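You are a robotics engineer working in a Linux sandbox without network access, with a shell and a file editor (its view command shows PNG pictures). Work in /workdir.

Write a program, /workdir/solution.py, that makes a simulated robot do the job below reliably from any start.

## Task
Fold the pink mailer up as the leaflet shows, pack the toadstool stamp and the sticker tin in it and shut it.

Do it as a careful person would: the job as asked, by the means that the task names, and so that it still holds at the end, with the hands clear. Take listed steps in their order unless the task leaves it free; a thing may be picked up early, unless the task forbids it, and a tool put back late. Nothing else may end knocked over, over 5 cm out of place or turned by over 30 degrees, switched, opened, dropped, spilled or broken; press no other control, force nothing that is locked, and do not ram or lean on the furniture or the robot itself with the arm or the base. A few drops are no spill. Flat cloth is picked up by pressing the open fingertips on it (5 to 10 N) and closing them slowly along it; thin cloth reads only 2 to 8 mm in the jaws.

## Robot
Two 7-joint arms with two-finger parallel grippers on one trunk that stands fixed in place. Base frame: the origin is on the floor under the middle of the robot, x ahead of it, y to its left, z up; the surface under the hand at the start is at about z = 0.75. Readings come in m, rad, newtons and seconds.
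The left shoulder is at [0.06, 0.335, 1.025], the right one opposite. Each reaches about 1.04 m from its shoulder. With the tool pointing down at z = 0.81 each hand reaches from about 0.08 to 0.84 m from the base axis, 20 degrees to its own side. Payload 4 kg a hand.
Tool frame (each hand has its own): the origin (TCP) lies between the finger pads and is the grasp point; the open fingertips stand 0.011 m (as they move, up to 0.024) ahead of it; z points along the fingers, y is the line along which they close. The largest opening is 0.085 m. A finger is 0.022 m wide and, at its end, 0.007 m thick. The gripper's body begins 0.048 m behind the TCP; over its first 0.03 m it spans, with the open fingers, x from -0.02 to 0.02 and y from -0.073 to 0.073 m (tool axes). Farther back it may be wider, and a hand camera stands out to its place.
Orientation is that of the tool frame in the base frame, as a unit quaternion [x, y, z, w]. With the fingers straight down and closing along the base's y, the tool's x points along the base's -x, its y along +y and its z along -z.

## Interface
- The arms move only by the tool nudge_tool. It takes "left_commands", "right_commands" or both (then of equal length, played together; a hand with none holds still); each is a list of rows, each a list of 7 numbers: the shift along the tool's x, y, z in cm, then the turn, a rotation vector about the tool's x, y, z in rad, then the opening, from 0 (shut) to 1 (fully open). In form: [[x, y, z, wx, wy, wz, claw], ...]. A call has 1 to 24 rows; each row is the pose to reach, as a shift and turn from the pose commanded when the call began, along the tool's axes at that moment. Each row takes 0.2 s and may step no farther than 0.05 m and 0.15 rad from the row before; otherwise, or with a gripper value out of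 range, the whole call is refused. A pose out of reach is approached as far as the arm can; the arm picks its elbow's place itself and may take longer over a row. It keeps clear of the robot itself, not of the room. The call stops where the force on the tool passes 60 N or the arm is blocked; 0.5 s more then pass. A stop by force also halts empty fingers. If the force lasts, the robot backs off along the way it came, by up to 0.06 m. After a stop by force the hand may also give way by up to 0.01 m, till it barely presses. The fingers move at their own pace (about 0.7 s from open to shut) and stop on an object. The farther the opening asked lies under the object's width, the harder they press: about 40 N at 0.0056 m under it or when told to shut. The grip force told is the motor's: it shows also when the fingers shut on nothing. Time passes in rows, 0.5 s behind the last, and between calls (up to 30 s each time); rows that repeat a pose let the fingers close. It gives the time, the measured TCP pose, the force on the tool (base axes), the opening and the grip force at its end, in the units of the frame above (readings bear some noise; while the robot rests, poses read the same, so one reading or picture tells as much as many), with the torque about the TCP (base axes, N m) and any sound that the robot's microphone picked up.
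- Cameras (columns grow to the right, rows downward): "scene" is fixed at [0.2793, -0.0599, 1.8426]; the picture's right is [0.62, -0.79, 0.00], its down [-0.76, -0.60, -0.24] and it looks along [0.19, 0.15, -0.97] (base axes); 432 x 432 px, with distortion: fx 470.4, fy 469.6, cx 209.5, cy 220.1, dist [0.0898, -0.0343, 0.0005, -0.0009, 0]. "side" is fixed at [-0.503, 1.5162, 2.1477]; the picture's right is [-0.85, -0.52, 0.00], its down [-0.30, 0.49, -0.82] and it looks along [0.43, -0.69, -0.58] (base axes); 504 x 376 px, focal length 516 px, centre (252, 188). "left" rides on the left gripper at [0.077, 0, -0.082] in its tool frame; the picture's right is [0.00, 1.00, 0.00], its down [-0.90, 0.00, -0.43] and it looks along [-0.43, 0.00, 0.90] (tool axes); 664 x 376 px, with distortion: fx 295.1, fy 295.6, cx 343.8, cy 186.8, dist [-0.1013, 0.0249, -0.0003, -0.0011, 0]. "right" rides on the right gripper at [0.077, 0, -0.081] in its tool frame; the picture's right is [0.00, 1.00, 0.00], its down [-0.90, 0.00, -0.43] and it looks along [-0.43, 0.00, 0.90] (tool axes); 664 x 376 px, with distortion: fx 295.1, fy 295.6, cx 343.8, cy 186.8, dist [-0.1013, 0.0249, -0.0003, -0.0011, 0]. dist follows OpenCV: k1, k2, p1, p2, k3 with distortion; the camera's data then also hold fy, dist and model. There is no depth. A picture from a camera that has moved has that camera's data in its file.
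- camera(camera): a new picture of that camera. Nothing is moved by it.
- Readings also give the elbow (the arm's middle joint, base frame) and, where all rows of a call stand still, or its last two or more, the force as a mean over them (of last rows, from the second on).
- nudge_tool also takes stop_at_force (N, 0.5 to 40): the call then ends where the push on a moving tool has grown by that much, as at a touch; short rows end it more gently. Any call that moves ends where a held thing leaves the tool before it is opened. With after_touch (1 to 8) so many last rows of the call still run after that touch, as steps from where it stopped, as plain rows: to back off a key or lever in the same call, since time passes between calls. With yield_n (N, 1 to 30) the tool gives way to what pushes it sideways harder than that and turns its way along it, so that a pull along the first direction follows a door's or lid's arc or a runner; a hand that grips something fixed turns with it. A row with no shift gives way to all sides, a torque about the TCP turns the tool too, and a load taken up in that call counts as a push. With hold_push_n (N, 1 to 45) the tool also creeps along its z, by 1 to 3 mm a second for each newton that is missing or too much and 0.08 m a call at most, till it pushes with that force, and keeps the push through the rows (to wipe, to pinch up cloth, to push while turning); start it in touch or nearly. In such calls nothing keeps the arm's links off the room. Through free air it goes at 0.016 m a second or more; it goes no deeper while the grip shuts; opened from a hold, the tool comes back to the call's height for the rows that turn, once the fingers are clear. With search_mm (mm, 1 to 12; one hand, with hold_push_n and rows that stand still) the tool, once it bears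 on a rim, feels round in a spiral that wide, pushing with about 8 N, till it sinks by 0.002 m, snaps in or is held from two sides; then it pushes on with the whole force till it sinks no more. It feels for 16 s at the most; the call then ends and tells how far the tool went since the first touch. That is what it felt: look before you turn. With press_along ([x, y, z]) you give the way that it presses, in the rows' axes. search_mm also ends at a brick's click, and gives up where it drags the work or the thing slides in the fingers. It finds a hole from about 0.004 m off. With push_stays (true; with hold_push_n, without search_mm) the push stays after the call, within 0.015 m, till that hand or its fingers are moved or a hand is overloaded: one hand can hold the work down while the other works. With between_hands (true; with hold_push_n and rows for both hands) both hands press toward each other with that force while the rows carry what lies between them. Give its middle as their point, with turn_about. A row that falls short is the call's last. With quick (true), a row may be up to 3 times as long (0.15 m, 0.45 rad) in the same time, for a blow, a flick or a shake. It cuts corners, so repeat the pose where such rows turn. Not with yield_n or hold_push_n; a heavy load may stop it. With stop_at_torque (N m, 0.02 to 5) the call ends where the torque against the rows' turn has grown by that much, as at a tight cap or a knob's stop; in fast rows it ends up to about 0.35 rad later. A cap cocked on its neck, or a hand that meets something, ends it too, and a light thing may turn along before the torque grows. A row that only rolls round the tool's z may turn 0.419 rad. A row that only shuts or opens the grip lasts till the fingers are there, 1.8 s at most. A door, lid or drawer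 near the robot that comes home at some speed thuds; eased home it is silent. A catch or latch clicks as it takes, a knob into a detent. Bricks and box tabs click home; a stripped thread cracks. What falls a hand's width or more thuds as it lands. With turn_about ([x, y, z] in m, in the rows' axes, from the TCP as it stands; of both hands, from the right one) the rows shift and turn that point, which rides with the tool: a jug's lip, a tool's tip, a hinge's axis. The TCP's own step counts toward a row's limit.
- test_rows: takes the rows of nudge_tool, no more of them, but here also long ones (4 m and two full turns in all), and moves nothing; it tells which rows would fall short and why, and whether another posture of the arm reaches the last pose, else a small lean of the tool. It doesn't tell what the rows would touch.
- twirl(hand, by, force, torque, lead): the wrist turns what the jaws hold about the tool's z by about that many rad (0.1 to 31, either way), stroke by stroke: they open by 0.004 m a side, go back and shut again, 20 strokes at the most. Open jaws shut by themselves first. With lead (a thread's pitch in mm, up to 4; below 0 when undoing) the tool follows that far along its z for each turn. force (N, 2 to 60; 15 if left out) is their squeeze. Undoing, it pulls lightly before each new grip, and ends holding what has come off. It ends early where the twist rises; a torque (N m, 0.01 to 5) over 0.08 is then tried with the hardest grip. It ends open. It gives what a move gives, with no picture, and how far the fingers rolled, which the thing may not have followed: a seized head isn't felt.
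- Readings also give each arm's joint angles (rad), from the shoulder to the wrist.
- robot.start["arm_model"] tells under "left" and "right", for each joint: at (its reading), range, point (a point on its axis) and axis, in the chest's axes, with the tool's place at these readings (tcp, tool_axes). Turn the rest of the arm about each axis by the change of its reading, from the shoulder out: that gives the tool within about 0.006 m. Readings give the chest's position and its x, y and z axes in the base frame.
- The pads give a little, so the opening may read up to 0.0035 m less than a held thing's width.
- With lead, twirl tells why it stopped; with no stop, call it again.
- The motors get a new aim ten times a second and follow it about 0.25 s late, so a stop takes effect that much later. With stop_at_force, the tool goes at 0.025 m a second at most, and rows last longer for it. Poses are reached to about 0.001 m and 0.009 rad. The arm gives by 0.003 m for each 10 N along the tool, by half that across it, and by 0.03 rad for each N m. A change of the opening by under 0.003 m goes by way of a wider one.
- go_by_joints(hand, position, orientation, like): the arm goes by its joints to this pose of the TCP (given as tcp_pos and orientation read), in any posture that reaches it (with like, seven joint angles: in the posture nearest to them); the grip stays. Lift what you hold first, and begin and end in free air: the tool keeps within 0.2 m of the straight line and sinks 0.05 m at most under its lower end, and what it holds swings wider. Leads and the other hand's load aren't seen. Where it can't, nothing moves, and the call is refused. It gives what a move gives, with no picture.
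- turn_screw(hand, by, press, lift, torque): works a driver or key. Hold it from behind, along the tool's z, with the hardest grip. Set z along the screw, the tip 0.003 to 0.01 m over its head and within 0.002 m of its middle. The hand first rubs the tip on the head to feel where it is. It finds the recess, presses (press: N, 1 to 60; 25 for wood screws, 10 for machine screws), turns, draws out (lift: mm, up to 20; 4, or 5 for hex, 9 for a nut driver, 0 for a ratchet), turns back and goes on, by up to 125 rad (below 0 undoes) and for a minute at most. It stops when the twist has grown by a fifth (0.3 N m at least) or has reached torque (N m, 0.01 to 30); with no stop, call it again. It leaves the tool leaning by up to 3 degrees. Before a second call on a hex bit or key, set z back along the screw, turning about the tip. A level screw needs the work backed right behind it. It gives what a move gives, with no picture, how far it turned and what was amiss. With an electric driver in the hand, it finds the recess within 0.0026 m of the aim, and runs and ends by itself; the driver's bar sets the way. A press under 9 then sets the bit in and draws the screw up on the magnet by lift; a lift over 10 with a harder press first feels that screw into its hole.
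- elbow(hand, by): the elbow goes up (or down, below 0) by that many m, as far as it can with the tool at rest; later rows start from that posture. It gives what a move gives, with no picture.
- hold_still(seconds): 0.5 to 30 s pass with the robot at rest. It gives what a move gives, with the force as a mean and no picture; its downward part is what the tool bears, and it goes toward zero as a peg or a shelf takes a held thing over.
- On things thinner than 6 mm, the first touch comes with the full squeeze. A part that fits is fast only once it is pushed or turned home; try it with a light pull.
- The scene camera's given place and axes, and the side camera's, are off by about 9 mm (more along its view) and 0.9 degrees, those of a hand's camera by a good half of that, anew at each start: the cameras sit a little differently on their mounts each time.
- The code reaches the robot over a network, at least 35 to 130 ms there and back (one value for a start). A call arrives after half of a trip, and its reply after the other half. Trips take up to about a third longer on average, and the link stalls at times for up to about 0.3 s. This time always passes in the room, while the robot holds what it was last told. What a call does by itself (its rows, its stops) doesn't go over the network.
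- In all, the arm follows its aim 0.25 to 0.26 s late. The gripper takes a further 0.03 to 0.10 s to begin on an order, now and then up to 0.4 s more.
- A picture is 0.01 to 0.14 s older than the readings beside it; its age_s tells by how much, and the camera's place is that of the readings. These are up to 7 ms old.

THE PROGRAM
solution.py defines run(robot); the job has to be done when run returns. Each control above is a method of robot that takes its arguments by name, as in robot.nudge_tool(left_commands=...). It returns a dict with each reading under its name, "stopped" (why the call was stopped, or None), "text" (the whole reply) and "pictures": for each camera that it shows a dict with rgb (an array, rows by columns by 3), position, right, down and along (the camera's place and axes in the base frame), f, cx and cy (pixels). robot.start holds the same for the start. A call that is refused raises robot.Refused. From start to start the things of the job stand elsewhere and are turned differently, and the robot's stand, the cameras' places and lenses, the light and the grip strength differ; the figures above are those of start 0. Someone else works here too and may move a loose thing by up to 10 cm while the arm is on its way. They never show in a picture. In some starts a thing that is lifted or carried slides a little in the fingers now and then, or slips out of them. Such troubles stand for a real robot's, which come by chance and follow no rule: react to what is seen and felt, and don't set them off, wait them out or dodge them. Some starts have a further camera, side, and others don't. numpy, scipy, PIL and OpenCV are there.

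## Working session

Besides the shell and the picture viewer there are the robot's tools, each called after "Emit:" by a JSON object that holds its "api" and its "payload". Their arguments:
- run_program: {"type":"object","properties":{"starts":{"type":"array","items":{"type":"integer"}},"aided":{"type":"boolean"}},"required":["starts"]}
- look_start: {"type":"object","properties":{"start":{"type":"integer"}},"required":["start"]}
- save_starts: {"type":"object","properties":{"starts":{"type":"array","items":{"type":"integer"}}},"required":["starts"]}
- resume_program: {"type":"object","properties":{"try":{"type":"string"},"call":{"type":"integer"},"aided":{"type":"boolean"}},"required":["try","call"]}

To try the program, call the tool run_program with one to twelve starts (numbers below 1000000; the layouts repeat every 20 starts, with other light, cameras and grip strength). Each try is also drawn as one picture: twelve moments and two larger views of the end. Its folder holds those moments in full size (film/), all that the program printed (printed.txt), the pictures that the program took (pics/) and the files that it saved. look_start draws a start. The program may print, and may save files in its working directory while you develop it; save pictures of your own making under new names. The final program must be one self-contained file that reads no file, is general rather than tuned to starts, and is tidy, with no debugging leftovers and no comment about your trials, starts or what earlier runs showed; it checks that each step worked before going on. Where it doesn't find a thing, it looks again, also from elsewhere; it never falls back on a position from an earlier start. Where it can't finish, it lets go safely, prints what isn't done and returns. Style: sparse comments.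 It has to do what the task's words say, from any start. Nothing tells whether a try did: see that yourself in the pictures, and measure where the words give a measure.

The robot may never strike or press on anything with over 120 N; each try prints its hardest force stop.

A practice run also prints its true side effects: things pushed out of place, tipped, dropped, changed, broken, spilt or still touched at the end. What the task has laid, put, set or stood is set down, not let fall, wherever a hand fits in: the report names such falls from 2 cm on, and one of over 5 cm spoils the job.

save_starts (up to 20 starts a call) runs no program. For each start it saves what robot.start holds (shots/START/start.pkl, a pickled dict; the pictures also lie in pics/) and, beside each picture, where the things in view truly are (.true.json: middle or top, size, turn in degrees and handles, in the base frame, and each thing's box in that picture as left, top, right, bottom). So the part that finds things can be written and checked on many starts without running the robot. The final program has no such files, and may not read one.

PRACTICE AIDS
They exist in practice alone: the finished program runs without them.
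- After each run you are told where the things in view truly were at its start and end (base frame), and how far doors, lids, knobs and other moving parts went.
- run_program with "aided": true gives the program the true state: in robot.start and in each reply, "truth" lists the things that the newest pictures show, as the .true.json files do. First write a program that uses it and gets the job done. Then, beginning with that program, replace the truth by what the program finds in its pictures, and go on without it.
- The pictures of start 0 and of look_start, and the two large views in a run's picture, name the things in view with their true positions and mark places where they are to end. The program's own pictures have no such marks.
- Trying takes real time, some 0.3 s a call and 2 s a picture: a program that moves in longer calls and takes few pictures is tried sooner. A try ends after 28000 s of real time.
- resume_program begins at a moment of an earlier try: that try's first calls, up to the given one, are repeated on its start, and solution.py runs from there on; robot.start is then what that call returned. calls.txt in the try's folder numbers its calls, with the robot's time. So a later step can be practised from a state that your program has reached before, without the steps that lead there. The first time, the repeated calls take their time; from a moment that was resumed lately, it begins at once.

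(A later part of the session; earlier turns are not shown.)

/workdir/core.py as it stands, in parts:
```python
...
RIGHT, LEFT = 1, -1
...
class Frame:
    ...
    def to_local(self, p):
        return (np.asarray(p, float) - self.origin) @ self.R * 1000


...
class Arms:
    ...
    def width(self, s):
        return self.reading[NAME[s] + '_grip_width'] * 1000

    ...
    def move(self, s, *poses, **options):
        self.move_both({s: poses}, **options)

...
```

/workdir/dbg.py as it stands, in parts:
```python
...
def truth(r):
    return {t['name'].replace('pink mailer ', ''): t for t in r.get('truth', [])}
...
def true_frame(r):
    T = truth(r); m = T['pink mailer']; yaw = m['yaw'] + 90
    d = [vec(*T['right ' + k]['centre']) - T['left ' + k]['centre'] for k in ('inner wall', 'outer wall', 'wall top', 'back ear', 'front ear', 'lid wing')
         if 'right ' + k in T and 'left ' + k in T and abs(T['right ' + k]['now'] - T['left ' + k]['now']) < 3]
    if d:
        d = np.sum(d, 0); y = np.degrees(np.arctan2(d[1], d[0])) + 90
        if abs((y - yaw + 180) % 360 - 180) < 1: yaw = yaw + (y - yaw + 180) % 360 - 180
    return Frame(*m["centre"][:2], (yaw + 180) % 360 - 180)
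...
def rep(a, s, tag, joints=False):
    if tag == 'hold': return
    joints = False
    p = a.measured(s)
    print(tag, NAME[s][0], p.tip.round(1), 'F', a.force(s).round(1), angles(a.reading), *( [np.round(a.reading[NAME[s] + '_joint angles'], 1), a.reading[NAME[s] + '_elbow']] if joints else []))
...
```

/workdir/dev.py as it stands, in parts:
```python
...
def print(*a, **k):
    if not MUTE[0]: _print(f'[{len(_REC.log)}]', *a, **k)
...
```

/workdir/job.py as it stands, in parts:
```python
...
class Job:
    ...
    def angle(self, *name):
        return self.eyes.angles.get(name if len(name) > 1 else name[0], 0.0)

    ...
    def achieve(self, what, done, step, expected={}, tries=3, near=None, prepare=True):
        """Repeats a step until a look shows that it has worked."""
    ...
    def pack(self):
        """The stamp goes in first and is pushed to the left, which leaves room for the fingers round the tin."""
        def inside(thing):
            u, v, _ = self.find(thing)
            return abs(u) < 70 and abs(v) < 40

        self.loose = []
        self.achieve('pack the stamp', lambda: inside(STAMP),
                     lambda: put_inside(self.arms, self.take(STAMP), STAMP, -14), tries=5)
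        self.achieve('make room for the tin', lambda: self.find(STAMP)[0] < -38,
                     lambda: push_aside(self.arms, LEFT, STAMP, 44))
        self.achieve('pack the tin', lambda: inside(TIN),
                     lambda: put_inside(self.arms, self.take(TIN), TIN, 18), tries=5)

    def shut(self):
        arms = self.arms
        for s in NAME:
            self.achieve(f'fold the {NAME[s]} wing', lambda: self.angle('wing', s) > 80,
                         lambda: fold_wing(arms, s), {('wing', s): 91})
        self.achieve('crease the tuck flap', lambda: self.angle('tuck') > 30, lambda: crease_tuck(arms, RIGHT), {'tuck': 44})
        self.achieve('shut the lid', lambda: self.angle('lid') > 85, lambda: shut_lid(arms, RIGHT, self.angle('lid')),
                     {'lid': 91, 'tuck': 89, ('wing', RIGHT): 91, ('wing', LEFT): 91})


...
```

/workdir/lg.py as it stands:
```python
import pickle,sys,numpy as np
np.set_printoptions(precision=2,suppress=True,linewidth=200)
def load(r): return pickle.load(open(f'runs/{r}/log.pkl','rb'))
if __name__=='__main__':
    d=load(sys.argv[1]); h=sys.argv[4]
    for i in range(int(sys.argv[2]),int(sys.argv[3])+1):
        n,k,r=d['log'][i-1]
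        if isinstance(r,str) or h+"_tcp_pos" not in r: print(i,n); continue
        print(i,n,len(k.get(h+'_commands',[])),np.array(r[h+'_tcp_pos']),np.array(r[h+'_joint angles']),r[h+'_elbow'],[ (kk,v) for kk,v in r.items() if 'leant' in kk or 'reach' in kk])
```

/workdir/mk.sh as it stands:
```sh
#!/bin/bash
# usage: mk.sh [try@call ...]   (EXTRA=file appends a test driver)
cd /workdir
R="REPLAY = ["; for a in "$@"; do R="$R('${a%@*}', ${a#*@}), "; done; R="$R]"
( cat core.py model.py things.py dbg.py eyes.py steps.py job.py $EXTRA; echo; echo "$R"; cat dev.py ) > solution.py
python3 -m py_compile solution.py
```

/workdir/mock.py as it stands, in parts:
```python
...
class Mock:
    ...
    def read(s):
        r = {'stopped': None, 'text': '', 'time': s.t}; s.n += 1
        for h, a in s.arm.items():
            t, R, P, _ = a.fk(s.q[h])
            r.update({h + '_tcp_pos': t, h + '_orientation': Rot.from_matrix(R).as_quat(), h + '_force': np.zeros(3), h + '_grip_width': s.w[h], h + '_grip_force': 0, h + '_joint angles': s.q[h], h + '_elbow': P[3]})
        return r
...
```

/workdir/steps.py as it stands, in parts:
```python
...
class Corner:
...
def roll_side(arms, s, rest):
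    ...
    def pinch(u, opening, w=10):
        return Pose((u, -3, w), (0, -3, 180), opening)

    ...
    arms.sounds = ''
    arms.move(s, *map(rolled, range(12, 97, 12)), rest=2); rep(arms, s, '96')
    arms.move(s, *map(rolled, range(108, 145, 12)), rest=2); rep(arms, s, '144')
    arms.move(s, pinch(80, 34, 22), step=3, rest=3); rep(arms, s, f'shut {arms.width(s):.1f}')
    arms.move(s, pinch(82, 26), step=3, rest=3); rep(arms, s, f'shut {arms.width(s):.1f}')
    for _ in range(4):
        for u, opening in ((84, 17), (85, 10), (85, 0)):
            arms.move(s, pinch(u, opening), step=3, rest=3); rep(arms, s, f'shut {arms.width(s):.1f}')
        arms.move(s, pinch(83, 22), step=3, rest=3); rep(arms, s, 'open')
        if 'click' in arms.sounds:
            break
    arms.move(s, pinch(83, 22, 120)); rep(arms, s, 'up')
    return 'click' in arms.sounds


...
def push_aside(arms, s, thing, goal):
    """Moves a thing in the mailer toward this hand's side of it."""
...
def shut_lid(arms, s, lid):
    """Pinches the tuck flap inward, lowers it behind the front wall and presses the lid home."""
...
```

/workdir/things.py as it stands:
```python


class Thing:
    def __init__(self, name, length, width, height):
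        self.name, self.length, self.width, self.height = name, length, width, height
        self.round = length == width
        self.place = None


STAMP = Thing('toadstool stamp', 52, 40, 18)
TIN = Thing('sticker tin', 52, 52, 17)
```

```bash
cd /workdir; cat runs/032_start24/printed.txt | cut -c1-170 | head -60
```

```text
replay ('028_start24', 243) 16.868118
[243] SEEN 520,71 1 wall-=81 wall+=75 ear+-=90 ear++=88 outer+=42 ear--=90 ear-+=88 outer-=43 1.000
[243] > click the right inner wall home
[248] ear 2.7 l [85.4 24.2 31.3] F [ 0.2 -0.1  0.3] 521,71 2 t0 bw=75 fw=81 lbe=90 lfe=89 liw=1 low=41 lwt=1 rbe=86 rfe=90
[250] pressed l [85.7 20.9 25.3] F [ 0.3 -2.   6.8] 525,70 3 t0 bw=86 fw=81 lbe=88 lfe=89 liw=1 low=41 lwt=1 rbe=86 rfe=90
[251] pressed l [85.6 20.8 25.1] F [ 0.5 -2.5  9.5] 525,70 3 t0 bw=87 fw=81 lbe=88 lfe=89 liw=1 low=41 lwt=1 rbe=86 rfe=90
[253] poke r [ 39.7 -60.8  41.2] F [ 0.3 -0.   0.3] 526,70 4 t0 bw=87 fw=89 lbe=88 lfe=89 liw=1 low=41 lwt=1 rbe=86 rfe=90 row=41
[256] 92 r [126.5  -4.5 103.2] F [ 0.4 -0.3 -0.4] 525,70 3 t1 bw=88 lbe=89 lfe=89 liw=1 low=41 lwt=1 rfe=90 riw=4 row=90 rwt=4
[257] 96 r [83.4 -4.2 56. ] F [0.9 0.7 1.3] 525,71 3 t0 lbe=89 lfe=89 liw=1 low=41 lwt=1 rbe=90 rfe=90 riw=11 row=90 rwt=80
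[258] 144 r [87.2 -3.5 19.5] F [-1.9  0.4  0.3] 525,71 3 t0 bw=87 lbe=89 lfe=89 liw=1 low=41 lwt=1 rbe=90 rfe=90 riw=42 row=90 rwt=99
[259] shut 33.8 r [81.3 -2.5 22.8] F [-1.4  0.5  1.5] 527,70 4 t0 fw=86 lbe=88 lfe=89 liw=1 low=41 lwt=1 rbe=89 rfe=89 riw=54 row=89 rwt=98
[260] shut 26.4 r [80.2 -2.4 12.7] F [-3.6  0.6  5.1] 527,69 4 t0 fw=86 lbe=88 lfe=89 liw=1 low=41 lwt=1 rbe=89 rfe=89 riw=63 row=89 rwt=98
[261] shut 21.1 r [82.4 -1.9 14. ] F [-1.  -2.3  7.7] 527,69 4 t0 fw=86 lbe=88 lfe=89 liw=1 low=41 lwt=1 rbe=89 rfe=89 riw=84 row=89 rwt=83
[262] shut 12.2 r [86.3 -1.9 14.2] F [ 1.7 -0.7  9.6] 527,69 4 t0 fw=86 lbe=88 lfe=89 liw=1 low=41 lwt=1 rbe=90 rfe=90 riw=107 row=90 rwt=70
[263] shut 9.7 r [87.  -2.2 13.9] F [ 3.6 -1.6  8.7] 527,70 3 t0 fw=86 lbe=88 lfe=89 liw=1 low=41 lwt=1 rbe=90 rfe=90 riw=108 row=90 rwt=72
[264] open r [82.1 -3.1 10.3] F [-0.1 -0.1  0.1] 528,70 3 t0 fw=86 lbe=88 lfe=89 liw=1 low=41 lwt=1 rbe=90 rfe=90 riw=102 row=90 rwt=78
[265] shut 17.0 r [83.9 -3.  10.4] F [-0.1  0.2 -0. ] 527,70 3 t0 fw=86 lbe=88 lfe=89 liw=1 low=41 lwt=1 rbe=90 rfe=90 riw=101 row=90 rwt=78
[266] shut 10.8 r [85.6 -3.3 10. ] F [ 2.6 -0.6  0.4] 527,71 3 t0 fw=86 lbe=88 lfe=89 liw=1 low=41 lwt=1 rbe=90 rfe=90 riw=100 row=90 rwt=79
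[267]   !! heard click, click
[267] shut 9.6 r [85.7 -4.2  9.9] F [ 1.6 -2.1  0.6] 527,71 3 t0 fw=86 lbe=89 lfe=89 liw=1 low=41 lwt=1 rbe=90 rfe=90 riw=100 row=90 rwt=80
[268] open r [82.7 -3.4 10.5] F [-0.1 -0.2  0. ] 527,71 3 t0 fw=86 lbe=89 lfe=89 liw=1 low=41 lwt=1 rbe=89 rfe=89 riw=99 row=90 rwt=80
[269] up r [ 83.4  -1.7 119.4] F [0.3 0.3 0.1] 527,71 3 t0 bw=87 fw=86 lbe=89 lfe=89 liw=1 low=41 lwt=1 riw=99 rwt=80
[275] SEEN 528,70 3 wall-=86 wall+=87 ear+-=90 ear++=88 outer+=89 top+=85 inner+=100 ear--=90 ear-+=88 outer-=41 1.000
[275] > click the left inner wall home
[281] wall 9.4 r [85.2 -0.2 30.9] F [0.3 0.4 2.1] 527,70 3 t0 bw=87 fw=86 lbe=87 lfe=89 rbe=90 rfe=90 riw=100 row=90 rwt=81
[283] 92 l [124.1  -3.8 102. ] F [0.2 0.3 0. ] 527,70 4 t0 fw=86 lfe=90 liw=4 low=90 lwt=5 rbe=90 rfe=90 riw=100 row=90 rwt=81
[284] 96 l [82.2 -2.4 54.1] F [ 0.8 -0.6  2. ] 527,70 3 t0 lbe=90 lfe=90 liw=10 low=90 lwt=84 rbe=90 rfe=90 riw=100 row=90 rwt=81
[285] 144 l [87.1 -2.8 19.1] F [-1.   0.1  2.1] 527,71 3 t0 lbe=90 lfe=90 liw=43 low=90 lwt=99 rbe=90 rfe=90 riw=100 row=90 rwt=81
[286] shut 34.0 l [79.2 -3.  22.4] F [-1.5 -0.4  0.8] 527,71 3 t0 lbe=89 lfe=89 liw=54 low=89 lwt=98 rbe=90 rfe=90 riw=100 row=90 rwt=81
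[287] shut 26.8 l [79.7 -2.1 14. ] F [-5.1  0.1  7.8] 527,71 3 t0 fw=86 lbe=89 lfe=89 liw=62 low=89 lwt=98 rbe=90 rfe=90 riw=100 row=90 rwt=81
[288] shut 20.2 l [81.8 -1.7 14.3] F [-4.7 -0.7  7.7] 527,72 3 t0 fw=86 lbe=89 lfe=89 liw=84 low=89 lwt=83 rbe=90 rfe=90 riw=100 row=90 rwt=81
[289] shut 11.0 l [85.3 -1.3 14.4] F [-0.9 -1.7 11. ] 528,71 3 t0 lbe=90 lfe=90 liw=107 low=90 lwt=70 rbe=90 rfe=90 riw=100 row=90 rwt=81
[290] shut 8.9 l [85.7 -1.2 14.2] F [-1.  -1.7  9.5] 528,71 3 t0 lbe=90 lfe=90 liw=109 low=90 lwt=71 rbe=90 rfe=90 riw=100 row=90 rwt=81
[291] open l [83.9 -2.3  9.2] F [-0.  -0.3  0.7] 527,70 3 t0 fw=86 lbe=90 lfe=90 liw=102 low=90 lwt=78 rbe=90 rfe=90 riw=100 row=90 rwt=81
[292] shut 17.3 l [84.7 -3.5  9.4] F [ 0.   0.2 -0.1] 527,70 3 t0 fw=86 lbe=90 lfe=90 liw=101 low=90 lwt=78 rbe=90 rfe=90 riw=100 row=90 rwt=81
[293] shut 10.8 l [85.5 -3.5  9.3] F [-0.8  0.5 -0.2] 527,70 3 t0 fw=86 lbe=90 lfe=90 liw=101 low=90 lwt=80 rbe=90 rfe=90 riw=100 row=90 rwt=81
[294] shut 9.3 l [85.4 -2.6  9.2] F [-0.3 -1.   0.3] 528,70 3 t0 fw=86 lbe=90 lfe=90 liw=101 low=90 lwt=80 rbe=90 rfe=90 riw=100 row=90 rwt=81
[295] open l [84.1 -2.4  9.5] F [0.2 0.3 0.2] 527,70 3 t0 fw=86 lbe=89 lfe=89 liw=99 low=90 lwt=80 rbe=90 rfe=90 riw=100 row=90 rwt=81
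[296] shut 17.2 l [85.  -3.4  9.4] F [ 0.1 -0.1 -0. ] 527,70 3 t0 fw=86 lbe=89 lfe=89 liw=99 low=90 lwt=80 rbe=90 rfe=90 riw=100 row=90 rwt=81
[297]   !! heard click, click
[297] shut 10.1 l [85.5 -3.5  9.4] F [-1.4 -0.1 -0.3] 528,71 3 t0 fw=86 lbe=90 lfe=89 liw=99 low=90 lwt=80 rbe=90 rfe=90 riw=100 row=90 rwt=81
[298] shut 9.4 l [85.5 -2.6  9.8] F [ 0.7 -0.6 -0.1] 528,70 3 t0 fw=86 lbe=90 lfe=89 liw=100 low=90 lwt=81 rbe=90 rfe=90 riw=100 row=90 rwt=81
[299] open l [83.2 -3.7 10.3] F [ 0.1  0.1 -0.1] 527,70 3 t0 fw=86 lbe=89 lfe=89 liw=98 low=90 lwt=81 rbe=90 rfe=90 riw=100 row=90 rwt=81
[300] up l [ 83.3  -2.6 121. ] F [-0.1 -0.4  0. ] 527,70 3 t0 bw=87 fw=86 liw=98 lwt=81 rbe=90 rfe=90 riw=100 row=90 rwt=81
[306] SEEN 527,70 4 wall-=86 wall+=86 ear+-=90 ear++=88 outer+=89 top+=85 inner+=100 ear--=90 ear-+=86 outer-=88 top-=86 inner-=101 1.000
[306] > pack the stamp
[311] picked 40.1 l [376.1  47.8   5.5] F [ 0. -0. -0.] 527,70 3 t0 lbe=89 low=90 lwt=81 rbe=89 rfe=89 riw=98 row=90 rwt=81
[315] set l [13.3  0.8 10.5] F [-0.3 -0.1  4.2] 527,70 3 t0 bw=87 fw=86 lbe=89 lfe=89 liw=98 low=90 lwt=81 rfe=89 riw=98 row=90 rwt=81
[322] SEEN 527,70 4 wall-=87 wall+=86 ear+-=90 ear++=88 outer+=88 top+=86 inner+=100 ear--=88 ear-+=83 outer-=88 top-=86 inner-=100 1.000
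[322] > make room for the tin
[328] pushed l [18.3  2.6  6.9] F [-0.8  0.6  0.1] 527,73 3 t0 bw=87 fw=86 lbe=89 lfe=89 liw=98 low=90 lwt=81 rfe=89 riw=98 row=90 rwt=81
[333] SEEN 527,73 4 wall-=87 wall+=86 ear+-=90 ear++=87 outer+=88 top+=86 inner+=100 ear--=87 ear-+=82 outer-=88 top-=86 inner-=100 1.000
[333] > pack the tin
[338] picked 52.0 r [425.7 -57.7   6.5] F [0.3 0.2 1.7] 527,73 3 t0 bw=87 fw=86 lbe=89 lfe=89 liw=98 low=90 lwt=81 rfe=89 row=90
[342] set r [17.2  0.2 12.2] F [-0.   0.3  5.6] 527,73 3 t0 bw=87 fw=86 lfe=89 liw=98 low=90 lwt=81 rbe=89 rfe=89 riw=98 row=90 rwt=81
[349] SEEN 526,72 4 wall-=87 wall+=86 ear+-=90 ear++=87 outer+=89 top+=87 inner+=100 ear--=84 ear-+=80 outer-=88 top-=87 inner-=100 1.000
[349] > fold the right wing
[355] wall 9.6 l [ 85.8 -18.9  31. ] F [ 0.4 -0.9  4. ] 528,73 4 t0 bw=87 fw=86 lbe=90 lfe=90 liw=99 low=90 lwt=81 rfe=89 riw=98 rwt=81
[358] swung r [ 39.2  45.  101. ] F [ 1.3 -1.8  0.1] 530,74 5 t0 fw=86 lbe=90 lfe=90 liw=99 low=90 lwt=81 l=-6 rbe=90 riw=98 rlw=172 rwt=81
[359] off r [130.1  21.3 194.9] F [-0.1 -0.2 -1. ] 529,73 4 t0 bw=90 fw=86 lbe=90 lfe=90 liw=99 low=90 lwt=81 l=-1 rlw=91 rwt=81
```

View /workdir/runs/032_start24/film.png

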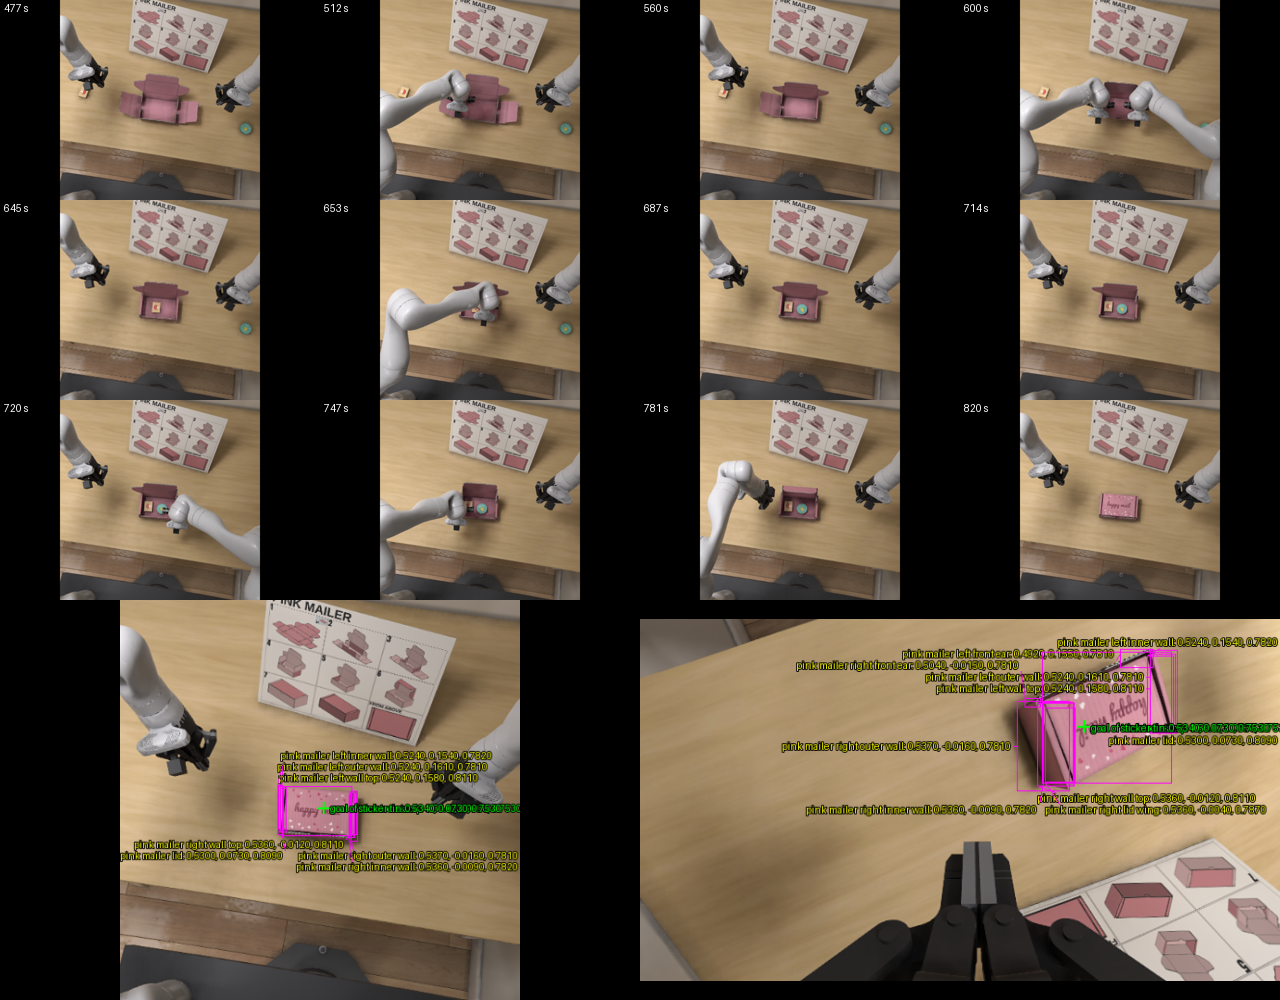

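```bash
cd /workdir; mkdir -p v/032; cp core.py model.py things.py eyes.py steps.py job.py v/032/; ls start0/pics; python3 - <<'E'
import pickle
d=pickle.load(open('runs/032_start24/log.pkl','rb'))
for t in d['log'][-3][2]['truth']+d['log'][-1][2]['truth']:
    if 'tin' in t['name'] or 'stamp' in t['name'] or t['name'] in('pink mailer','pink mailer inside','pink mailer tuck flap','pink mailer lid','pink mailer left inner wall','pink mailer left wall top'): print(t)
E
```

```text
000_left.json
000_left.png
000_right.json
000_right.png
000_scene.json
000_scene.png
000_side.json
000_side.png
{'name': 'pink mailer', 'centre': [0.53, 0.073, 0.751], 'size': [0.176, 0.107, 0.003], 'yaw': -86.0, 'tilt': 0, 'foot_top_z': [0.75, 0.753]}
{'name': 'toadstool stamp', 'centre': [0.528, 0.123, 0.762], 'size': [0.052, 0.04, 0.018], 'yaw': 5.0, 'tilt': 0, 'foot_top_z': [0.753, 0.771]}
{'name': 'pink mailer inside', 'top': [0.534, 0.073, 0.753], 'size': [0.132, 0.08], 'yaw': -86.0}
{'name': 'sticker tin', 'centre': [0.527, 0.055, 0.761], 'size': [0.052, 0.052, 0.017], 'yaw': 112.0, 'tilt': 0, 'foot_top_z': [0.753, 0.77]}
{'name': 'pink mailer left wall top', 'centre': [0.524, 0.158, 0.811], 'moves': 'turns', 'axis': [1.0, 0.07, 0.0], 'pivot': [0.524, 0.161, 0.81], 'now': 81.8, 'shut_open': [90.0, 0.0]}
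{'name': 'pink mailer left inner wall', 'centre': [0.524, 0.154, 0.782], 'handles': [[0.524, 0.153, 0.761]], 'moves': 'turns', 'axis': [1.0, 0.07, 0.0], 'pivot': [0.524, 0.154, 0.812], 'now': 97.4, 'shut_open': [90.0, 0.0]}
{'name': 'pink mailer', 'centre': [0.53, 0.073, 0.751], 'size': [0.176, 0.107, 0.003], 'yaw': -86.0, 'tilt': 0, 'foot_top_z': [0.75, 0.753]}
{'name': 'toadstool stamp', 'centre': [0.528, 0.123, 0.762], 'size': [0.052, 0.04, 0.018], 'yaw': 5.0, 'tilt': 0, 'foot_top_z': [0.753, 0.771]}
{'name': 'pink mailer inside', 'top': [0.534, 0.073, 0.753], 'size': [0.132, 0.08], 'yaw': -86.0}
{'name': 'pink mailer left wall top', 'centre': [0.524, 0.158, 0.811], 'moves': 'turns', 'axis': [1.0, 0.07, 0.0], 'pivot': [0.524, 0.161, 0.81], 'now': 81.8, 'shut_open': [90.0, 0.0]}
{'name': 'pink mailer left inner wall', 'centre': [0.524, 0.154, 0.782], 'handles': [[0.524, 0.153, 0.761]], 'moves': 'turns', 'axis': [1.0, 0.07, 0.0], 'pivot': [0.524, 0.154, 0.812], 'now': 97.4, 'shut_open': [90.0, 0.0]}
{'name': 'pink mailer lid', 'centre': [0.53, 0.073, 0.809], 'moves': 'turns', 'axis': [0.07, -1.0, 0.0], 'pivot': [0.582, 0.076, 0.81], 'now': 90.6, 'shut_open': [90.0, 0.0]}
```

```bash
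cd /workdir; cat > th.py <<'E'
from ev import *
L=load(sys.argv[1])['log']; T={}
for i in range(int(sys.argv[2]),min(len(L),int(sys.argv[3]))):
    n,k,r=L[i]
    if isinstance(r,str): print(i+1,r); continue
    t=truth(r); T.update(t); f=true_frame({'truth':list(T.values())})
    if n!='camera': print(i+1,n[:5],f.origin[:2],round(f.turn,1),*[f"{x[-5:]} {f.to_local(t[x]['centre']).round()} {t[x]['yaw']} t{t[x]['tilt']}" for x in ('toadstool stamp','sticker tin') if x in t])
E
python3 th.py 032_start24 310 350
```

```text
311 nudge [0.53 0.07] 3.5 stamp [-377.   45.   10.] 173.0 t0 r tin [420. -59.   8.] 48.0 t0
312 nudge [0.53 0.07] 3.5 stamp [-377.   44.   22.] 173.0 t0 r tin [420. -59.   8.] 48.0 t0
313 nudge [0.53 0.07] 3.6 stamp [-187.    2.   20.] 11.0 t0 r tin [420. -59.   8.] 48.0 t0
314 nudge [0.53 0.07] 3.6 stamp [-13.   1.  24.] 4.0 t6 r tin [420. -59.   8.] 48.0 t0
315 nudge [0.53 0.07] 3.5 stamp [-14.   1.  15.] 4.0 t6 r tin [420. -59.   8.] 48.0 t0
316 nudge [0.53 0.07] 3.5 stamp [-14.   2.  12.] 4.0 t0 r tin [420. -59.   8.] 48.0 t0
317 nudge [0.53 0.07] 3.5 stamp [-14.   2.  12.] 4.0 t0 r tin [420. -59.   8.] 48.0 t0
318 nudge [0.53 0.07] 3.5 stamp [-14.   2.  12.] 4.0 t0 r tin [420. -59.   8.] 48.0 t0
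319 nudge [0.53 0.07] 3.5 stamp [-14.   2.  12.] 4.0 t0 r tin [420. -59.   8.] 48.0 t0
323 nudge [0.53 0.07] 3.5 stamp [-14.   2.  12.] 4.0 t0 r tin [420. -59.   8.] 48.0 t0
325 nudge [0.53 0.07] 3.5 stamp [-14.   2.  12.] 4.0 t0 r tin [420. -59.   8.] 48.0 t0
327 nudge [0.53 0.07] 3.5 stamp [-14.   2.  12.] 4.0 t0 r tin [420. -59.   8.] 48.0 t0
328 nudge [0.53 0.07] 3.3 stamp [-50.   2.  12.] 5.0 t0 r tin [423. -58.   8.] 48.0 t0
329 nudge [0.53 0.07] 3.3 stamp [-50.   2.  12.] 5.0 t0 r tin [423. -58.   8.] 48.0 t0
330 nudge [0.53 0.07] 3.3 stamp [-50.   2.  12.] 5.0 t0 r tin [423. -58.   8.] 48.0 t0
334 nudge [0.53 0.07] 3.3 stamp [-50.   2.  12.] 5.0 t0 r tin [423. -58.   8.] 48.0 t0
336 nudge [0.53 0.07] 3.3 stamp [-50.   2.  12.] 5.0 t0 r tin [423. -58.   8.] 48.0 t0
337 nudge [0.53 0.07] 3.3 stamp [-50.   2.  12.] 5.0 t0 r tin [423. -58.   8.] 48.0 t0
338 nudge [0.53 0.07] 3.3 stamp [-50.   2.  12.] 5.0 t0 r tin [422. -58.   8.] 48.0 t0
339 nudge [0.53 0.07] 3.3 stamp [-50.   2.  12.] 5.0 t0 r tin [422. -57.  20.] 48.0 t0
340 nudge [0.53 0.07] 3.3 stamp [-50.   2.  12.] 5.0 t0 r tin [53. -4. 87.] 111.0 t5
341 nudge [0.53 0.07] 3.3 stamp [-50.   2.  12.] 5.0 t0 r tin [18. -4. 21.] 111.0 t6
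342 nudge [0.53 0.07] 3.3 stamp [-50.   2.  12.] 5.0 t0 r tin [17. -4. 14.] 111.0 t5
343 nudge [0.53 0.07] 3.4 stamp [-49.   2.  12.] 5.0 t0 r tin [18. -4. 11.] 111.0 t0
344 nudge [0.53 0.07] 3.4 stamp [-49.   2.  12.] 5.0 t0 r tin [18. -4. 11.] 111.0 t0
345 nudge [0.53 0.07] 3.4 stamp [-49.   2.  12.] 5.0 t0 r tin [18. -4. 11.] 111.0 t0
346 nudge [0.53 0.07] 3.4 stamp [-49.   2.  12.] 5.0 t0 r tin [18. -4. 11.] 111.0 t0
350 nudge [0.53 0.07] 3.4 stamp [-49.   2.  12.] 5.0 t0 r tin [18. -4. 11.] 111.0 t0
```

```bash
cd /workdir; python3 - <<'E'
s=open('steps.py').read()
s=s.replace('''        arms.move(s, pinch(83, 22), step=3, rest=3); rep(arms, s, 'open')
''','''        if arms.width(s) < 12 and 'click' not in arms.sounds:
            # A light pinch, stroked downward, draws the tabs into their slots.
            arms.move(s, *[pinch(85, 18)] * 3, pinch(85, 18, 20), rest=1)
            arms.move(s, pinch(85, 8, 20), rest=3); rep(arms, s, f'light {arms.width(s):.1f}')
            arms.move(s, pinch(85, 8, 9), step=3, rest=2); rep(arms, s, f'stroke {arms.width(s):.1f}')
        arms.move(s, pinch(83, 22), step=3, rest=3); rep(arms, s, 'open')
''')
open('steps.py','w').write(s)
s=open('job.py').read()
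s=s.replace("push_aside(self.arms, LEFT, STAMP, 44)","push_aside(self.arms, LEFT, STAMP, 41)")
s=s.replace("""        self.achieve('shut the lid', lambda: self.angle('lid') > 85, lambda: shut_lid(arms, RIGHT, self.angle('lid')),
                     {'lid': 91, 'tuck': 89, ('wing', RIGHT): 91, ('wing', LEFT): 91})""","""        shut = {'lid': 91, 'tuck': 89, ('wing', RIGHT): 91, ('wing', LEFT): 91}
        self.achieve('shut the lid', lambda: self.angle('lid') > 85 and min(map(self.angle, shut)) > 70,
                     lambda: shut_lid(arms, RIGHT, self.angle('lid')), shut)""")
open('job.py','w').write(s)
E
grep -n "def angle" -A2 job.py; ./mk.sh; cat mjob.py | head -50
```

```text
16:    def angle(self, *name):
17-        return self.eyes.angles.get(name if len(name) > 1 else name[0], 0.0)
18-
# whole job in the kinematic mock; reports elbow range, joint margins and transit clearances per step
import sys, mock, json, glob, collections, inspect
from mock import np, Rot
g=mock.load('core.py','model.py','things.py','steps.py','job.py')
C={}; exec(open('coll.py').read().split('import pickle')[0],C)
START=int(sys.argv[1]); 
for a in sys.argv[2:]: exec(a,g)
T={}
for f in glob.glob(f'shots/{START}/pics/*.true.json'):
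    d=json.load(open(f))
    for t in (d if isinstance(d,list) else d['things']): T[t['name']]=t
Frame=g['Frame']
class Eyes:
    def __init__(s,r): s.angles={}; s.views=[]; m=T['pink mailer']; s.frame=Frame(*m['centre'][:2],(m['yaw']+90+180)%360-180)
    def look(s): pass
    def take(s,*a): return []
    def find_blank(s): return True
    def calibrate(s,v): return True
    def follow(s,near,exp): s.frame=near; s.angles.update(exp); EXP.clear(); return True
    def mailer_moved(s): return False
    def spot(s,t,v):
        if t.place is None: t.place=Frame(*T[t.name]['centre'][:2],T[t.name]['yaw'])
        return True
    def inspect(s,t,c): pass
g['Eyes']=Eyes; g['show']=lambda j:0
def wrap(n,u):
    o=g[n]
    def f(a,s,t,x): o(a,s,t,x); t.place=Frame(*a.frame.to_world((u(x),0,0))[:2])
    g[n]=f
wrap('put_inside',lambda x:x); wrap('push_aside',lambda x:-x)
EXP={}; STAT=collections.OrderedDict(); cur=['survey']
class M(mock.Mock):
    def nudge_tool(s,**k):
        fn=[f.function for f in inspect.stack()[1:] if f.function not in('play','move','move_both','<module>','<lambda>','approach','carry','press','hold')][0]
        st=STAT.setdefault(cur[0],{})
        n=len(next(v for key,v in k.items() if key.endswith('commands')))
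        base={h:s.arm[h].fk(s.q[h])[:2] for h in s.arm}
        for i in range(n):
            P={}
            for h,sd in (('right',1),('left',-1)):
                a=s.arm[h]
                if h+'_commands' in k:
                    r=np.array(k[h+'_commands'][i]); t,R=base[h]; pr=np.array(k[h+'_commands'][i-1]) if i else np.zeros(7)
                    if np.linalg.norm(r[:3]-pr[:3])>5 or (Rot.from_rotvec(pr[3:6]).inv()*Rot.from_rotvec(r[3:6])).magnitude()>.15: st['REFUSED '+fn]=1
                    s.q[h],bad=s.ik(h,t+R@r[:3]/100,R@Rot.from_rotvec(r[3:6]).as_matrix(),s.q[h]); s.w[h]=r[6]*.0854
                    if bad: st['SHORT '+h[0]+fn]=1
                t,R,J,_=a.fk(s.q[h]); q=s.q[h]
                def lo(key,v,lim):
                    if v<lim: st[key]=min(st.get(key,9e9),round(float(v),2))
                def hi(key,v,lim):
```

Emit:
{"api": "run_program", "payload": {"starts": [40,42,43,47,48,50,51,52], "aided": true}}

```text
start 40: the program ran to its end; ended at 812 s after 423 calls; force stops 0; side effects: none; picture: runs/033_start40/film.png
truly, at the start (base frame, m): pink mailer middle [0.506, -0.005, 0.751], turned -128.0 degrees; toadstool stamp middle [0.492, 0.349, 0.759], turned -169.0 degrees; pink mailer inside top [0.509, -0.007, 0.753], turned -128.0 degrees; sticker tin middle [0.42, -0.338, 0.758], turned -7.0 degrees; pink mailer left front ear middle [0.508, 0.131, 0.751], turned to -0.0 degrees (shut 90.0, open 0.0); pink mailer right back ear middle [0.503, -0.14, 0.751], turned to 0.0 degrees (shut 90.0, open 0.0); pink mailer right lid wing middle [0.575, -0.184, 0.751], turned to 0.0 degrees (shut 90.0, open 0.0); pink mailer right inner wall middle [0.393, -0.149, 0.751], turned to 0.0 degrees (shut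 90.0, open 0.0); pink mailer left wall top middle [0.598, 0.114, 0.751], turned to 0.0 degrees (shut 90.0, open 0.0); pink mailer left outer wall middle [0.578, 0.088, 0.751], turned to -0.0 degrees (shut 90.0, open 0.0); pink mailer left inner wall middle [0.618, 0.14, 0.751], turned to 0.0 degrees (shut 90.0, open 0.0); pink mailer right wall top middle [0.413, -0.123, 0.751], turned to 0.0 degrees (shut 90.0, open 0.0); pink mailer right outer wall middle [0.433, -0.098, 0.751], turned to -0.0 degrees (shut 90.0, open 0.0); pink mailer front wall middle [0.44, 0.046, 0.751], turned to 0.0 degrees (shut 90.0, open 0.0); pink mailer lid middle [0.635, -0.106, 0.751], turned to -0.0 degrees (shut 90.0, open 0.0); pink mailer left back ear middle [0.637, 0.03, 0.751], turned to 0.0 degrees (shut 90.0, open 0.0)
truly, at the end (base frame, m): pink mailer middle [0.532, 0.072, 0.751], turned -84.0 degrees; toadstool stamp middle [0.527, 0.119, 0.762], turned 7.0 degrees; pink mailer inside top [0.536, 0.073, 0.753], turned -84.0 degrees; sticker tin middle [0.532, 0.055, 0.761], turned 59.0 degrees; pink mailer right wall top middle [0.541, -0.012, 0.811], turned to 82.8 degrees (shut 90.0, open 0.0); pink mailer left wall top middle [0.524, 0.157, 0.811], turned to 81.6 degrees (shut 90.0, open 0.0); pink mailer right outer wall middle [0.542, -0.016, 0.781], turned to 89.6 degrees (shut 90.0, open 0.0); pink mailer right lid wing middle [0.541, -0.004, 0.787], turned to 89.7 degrees (shut 90.0, open 0.0); pink mailer left outer wall middle [0.523, 0.16, 0.781], turned to 89.6 degrees (shut 90.0, open 0.0); pink mailer right front ear middle [0.509, -0.016, 0.781], turned to 89.4 degrees (shut 90.0, open 0.0); pink mailer right inner wall middle [0.541, -0.009, 0.782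], turned to 96.4 degrees (shut 90.0, open 0.0); pink mailer left back ear middle [0.553, 0.16, 0.779], turned to 89.5 degrees (shut 90.0, open 0.0); pink mailer left lid wing middle [0.525, 0.149, 0.787], turned to 90.8 degrees (shut 90.0, open 0.0); pink mailer left inner wall middle [0.524, 0.153, 0.783], turned to 97.6 degrees (shut 90.0, open 0.0); pink mailer right back ear middle [0.57, -0.009, 0.779], turned to 89.5 degrees (shut 90.0, open 0.0); pink mailer left front ear middle [0.492, 0.154, 0.781], turned to 89.4 degrees (shut 90.0, open 0.0)
truly, parts that move: pink mailer left front ear turns from 90 (shut) to 0 (open) degrees: -0 at the start, -36.2 to 169 on the way, 89.4 at the end; pink mailer right back ear turns from 90 (shut) to 0 (open) degrees: 0 at the start, -35.6 to 167.3 on the way, 89.5 at the end; pink mailer right lid wing turns from 90 (shut) to 0 (open) degrees: 0 at the start, 0 to 172 on the way, 89.7 at the end; pink mailer right inner wall turns from 90 (shut) to 0 (open) degrees: 0 at the start, 0 to 99.2 on the way, 96.4 at the end; pink mailer left wall top turns from 90 (shut) to 0 (open) degrees: 0 at the start, -0.9 to 99.1 on the way, 81.6 at the end; pink mailer left outer wall turns from 90 (shut) to 0 (open) degrees: -0 at the start, -0.1 to 90.4 on the way, 89.6 at the end; pink mailer left inner wall turns from 90 (shut) to 0 (open) degrees: 0 at the start, 0 to 107.6 on the way, 97.6 at the end; pink mailer right wall top turns from 90 (shut) to 0 (open) degrees: 0 at the start, -0.9 to 99.2 on the way, 82.8 at the end
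er-=88 top-=87 inner-=98 1.000
[362] > crease the tuck flap
[368] wall 9.5 l [ 84.7 -19.7  32.3] F [ 0.1 -0.3  3.7] 532,73 6 t0 bw=89 fw=86 lbe=90 lfe=90 liw=99 llw=91 low=90 lwt=81 rfe=89 riw=97 rwt=83
[370] tuck 2.7 r [ 12.9  61.2 186.6] F [ 0.1  0.1 -0.2] 532,73 6 t0 bw=89 fw=86 lbe=90 lfe=90 liw=99 llw=91 low=90 lwt=81 l=-2 rlw=90 rwt=83
[371] 84 r [ 12.5  48.5 167.1] F [ 0.5 -2.6  0. ] 534,73 6 t0 bw=88 fw=86 lbe=90 lfe=90 liw=99 llw=91 low=90 lwt=81 l=-5 rlw=90 rwt=83 tf=88
[380] SEEN 532,73 6 wall-=87 wall+=86 tuck=44 ear+-=90 ear++=81 wing+=88 outer+=87 top+=92 inner+=94 ear--=94 ear-+=79 wing-=89 outer-=87 top-=87 inner-=98 0.999
[380] > shut the lid
[388] held l [ 92.2 -13.7  59.6] F [ 0.6 -2.2 16.4] 532,73 6 t0 bw=88 fw=86 lbe=90 lfe=90 liw=98 llw=91 low=90 lwt=82 l=-1 rlw=90 rwt=83 tf=44
[391] in r [  5.8 -35.2  83.1] F [-2.9 -0.5  1.9] 532,73 6 t0 fw=86 lbe=90 lfe=90 liw=98 llw=91 low=90 lwt=82 l=67 rfe=89 rlw=90 rwt=83 tf=104
[392] let r [  8.4 -52.   70.6] F [0.4 1.9 2.7] 532,73 6 t0 fw=86 lbe=90 lfe=90 liw=98 llw=91 low=90 lwt=82 l=69 rfe=89 rlw=90 rwt=83 tf=101
[393] 88 r [  6.  -59.   62.7] F [ 0.2 -1.1  1.8] 532,73 6 t0 fw=86 lbe=90 lfe=90 liw=98 llw=91 low=90 lwt=82 l=86 rfe=89 rlw=90 rwt=83 tf=93
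[395] home r [  4.4 -36.5  62.1] F [-0.4  0.5  1.1] 532,73 6 t0 fw=86 lbe=90 lfe=89 liw=98 llw=91 low=90 lwt=82 l=91 rfe=89 rlw=90 rwt=83 tf=88
[402] SEEN 532,73 6 wall-=86 wall+=89 lid=85 tuck=86 ear+-=90 ear++=81 wing+=90 outer+=87 top+=92 inner+=93 ear--=94 ear-+=77 wing-=90 outer-=87 top-=88 inner-=97 0.999
[402] > shut the lid
[410] held l [ 93.5 -13.3  59.7] F [ 0.4 -1.9 16. ] 532,72 6 t0 bw=91 fw=86 lbe=90 lfe=90 liw=98 llw=91 low=90 lwt=82 l=91 rlw=90 rwt=83 tf=88
[412] in r [  5.4 -33.8  79.3] F [-0.4  0.  -0.4] 532,72 6 t0 fw=86 lbe=90 lfe=89 liw=98 llw=91 low=90 lwt=82 l=91 rfe=89 rlw=90 rwt=83 tf=88
[413] let r [  6.5 -52.7  69. ] F [-0.   0.2  0. ] 532,72 6 t0 fw=86 lbe=90 lfe=89 liw=98 llw=91 low=90 lwt=82 l=91 rfe=89 rlw=90 rwt=83 tf=88
[414] 88 r [  6.6 -58.3  62.2] F [ 0.3  0.1 -0. ] 532,72 6 t0 fw=86 lbe=90 lfe=89 liw=98 llw=91 low=90 lwt=82 l=91 rfe=89 rlw=90 rwt=83 tf=88
[416] home r [  6.1 -37.4  61.5] F [-0.1  0.5  1.2] 532,72 6 t0 fw=86 lbe=90 lfe=89 liw=98 llw=91 low=90 lwt=82 l=91 rfe=89 rlw=90 rwt=83 tf=88
[423] SEEN 533,73 6 wall-=86 wall+=89 lid=112 tuck=88 ear+-=90 ear++=81 wing+=90 outer+=87 top+=92 inner+=93 ear--=94 ear-+=76 wing-=90 outer-=87 top-=88 inner-=97 0.999
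[423] The mailer is folded, packed and shut.

start 42: the program ran to its end; ended at 846 s after 437 calls; force stops 0; side effects: none; picture: runs/033_start42/film.png
truly, at the start (base frame, m): pink mailer middle [0.409, 0.038, 0.751], turned -93.0 degrees; toadstool stamp middle [0.341, 0.289, 0.759], turned -164.0 degrees; pink mailer inside top [0.413, 0.038, 0.753], turned -93.0 degrees; sticker tin middle [0.55, -0.229, 0.758], turned -116.0 degrees; pink mailer right back ear middle [0.485, -0.074, 0.751], turned to 0.0 degrees (shut 90.0, open 0.0); pink mailer right lid wing middle [0.568, -0.068, 0.751], turned to 0.0 degrees (shut 90.0, open 0.0); pink mailer right inner wall middle [0.399, -0.145, 0.751], turned to 0.0 degrees (shut 90.0, open 0.0); pink mailer right wall top middle [0.401, -0.112, 0.751], turned to 0.0 degrees (shut 90.0, open 0.0); pink mailer right outer wall middle [0.403, -0.08, 0.751], turned to -0.0 degrees (shut 90.0, open 0.0); pink mailer left inner wall middle [0.418, 0.221, 0.751], turned to 0.0 degrees (shut 90.0, open 0.0); pink mailer left wall top middle [0.416, 0.189, 0.751], turned to 0.0 degrees (shut 90.0, open 0.0); pink mailer left outer wall middle [0.415, 0.156, 0.751], turned to -0.0 degrees (shut 90.0, open 0.0); pink mailer back wall middle [0.492, 0.034, 0.751], turned to -0.0 degrees (shut 90.0, open 0.0); pink mailer lid middle [0.573, 0.03, 0.751], turned to -0.0 degrees (shut 90.0, open 0.0); pink mailer left back ear middle [0.496, 0.142, 0.751], turned to 0.0 degrees (shut 90.0, open 0.0); pink mailer right front ear middle [0.322, -0.066, 0.751], turned to -0.0 degrees (shut 90.0, open 0.0)
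truly, at the end (base frame, m): pink mailer middle [0.526, 0.073, 0.751], turned -88.0 degrees; toadstool stamp middle [0.523, 0.119, 0.762], turned 3.0 degrees; pink mailer inside top [0.53, 0.074, 0.753], turned -88.0 degrees; pink mailer right wall top middle [0.529, -0.012, 0.811], turned to 81.4 degrees (shut 90.0, open 0.0); pink mailer left wall top middle [0.523, 0.159, 0.811], turned to 83.2 degrees (shut 90.0, open 0.0); pink mailer right outer wall middle [0.529, -0.015, 0.781], turned to 89.6 degrees (shut 90.0, open 0.0); pink mailer right lid wing middle [0.529, -0.003, 0.787], turned to 90.4 degrees (shut 90.0, open 0.0); pink mailer left outer wall middle [0.523, 0.162, 0.781], turned to 89.6 degrees (shut 90.0, open 0.0); pink mailer right inner wall middle [0.529, -0.008, 0.783], turned to 97.8 degrees (shut 90.0, open 0.0); pink mailer left lid wing middle [0.524, 0.15, 0.787], turned to 90.7 degrees (shut 90.0, open 0.0); pink mailer right front ear middle [0.497, -0.013, 0.781], turned to 89.4 degrees (shut 90.0, open 0.0); pink mailer left back ear middle [0.552, 0.159, 0.779], turned to 89.5 degrees (shut 90.0, open 0.0); pink mailer right back ear middle [0.558, -0.011, 0.779], turned to 89.5 degrees (shut 90.0, open 0.0); pink mailer left inner wall middle [0.523, 0.155, 0.782], turned to 96.1 degrees (shut 90.0, open 0.0); pink mailer left front ear middle [0.491, 0.157, 0.781], turned to 89.4 degrees (shut 90.0, open 0.0); pink mailer lid middle [0.526, 0.073, 0.809], turned to 90.8 degrees (shut 90.0, open 0.0)
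truly, parts that move: pink mailer right back ear turns from 90 (shut) to 0 (open) degrees: 0 at the start, -24.7 to 162.6 on the way, 89.5 at the end; pink mailer right lid wing turns from 90 (shut) to 0 (open) degrees: 0 at the start, 0 to 172 on the way, 90.4 at the end; pink mailer right inner wall turns from 90 (shut) to 0 (open) degrees: 0 at the start, 0 to 105.3 on the way, 97.8 at the end; pink mailer right wall top turns from 90 (shut) to 0 (open) degrees: 0 at the start, -0.9 to 99.2 on the way, 81.4 at the end; pink mailer right outer wall turns from 90 (shut) to 0 (open) degrees: -0 at the start, -0 to 90.4 on the way, 89.6 at the end; pink mailer left inner wall turns from 90 (shut) to 0 (open) degrees: 0 at the start, 0 to 107.7 on the way, 96.1 at the end; pink mailer left wall top turns from 90 (shut) to 0 (open) degrees: 0 at the start, -0.9 to 99.1 on the way, 83.2 at the end; pink mailer left outer wall turns from 90 (shut) to 0 (open) degrees: -0 at the start, -0.1 to 90.4 on the way, 89.6 at the end
 crease the tuck flap
[382] wall 9.4 l [ 85.2 -20.1  30.3] F [ 0.2 -0.6  2.2] 526,74 2 t0 bw=90 fw=87 lbe=90 lfe=90 liw=98 llw=91 low=90 lwt=83 rfe=90 riw=98 rwt=81
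[384] tuck 2.9 r [ 12.3  59.7 184.6] F [-0.2 -0.6 -0.2] 525,74 2 t0 bw=90 fw=87 lbe=90 lfe=90 liw=98 llw=91 low=90 lwt=83 l=-3 rlw=90 rwt=81
[385] 84 r [ 11.8  48.3 166.6] F [ 1.8 -1.9  1.2] 527,74 2 t0 bw=88 fw=87 lbe=90 lfe=90 liw=98 llw=91 low=90 lwt=83 l=-4 rlw=90 rwt=81 tf=88
[394] SEEN 524,74 2 wall-=87 wall+=86 tuck=45 ear+-=91 ear++=76 wing+=88 outer+=87 top+=90 inner+=100 ear--=91 ear-+=82 wing-=90 outer-=88 top-=85 inner-=101 1.000
[394] > shut the lid
[402] held l [ 94.  -14.2  59.1] F [ 0.8 -1.4 16.2] 526,74 2 t0 bw=88 fw=87 lbe=90 lfe=90 liw=96 llw=91 low=90 lwt=83 l=-1 rlw=90 rwt=81 tf=44
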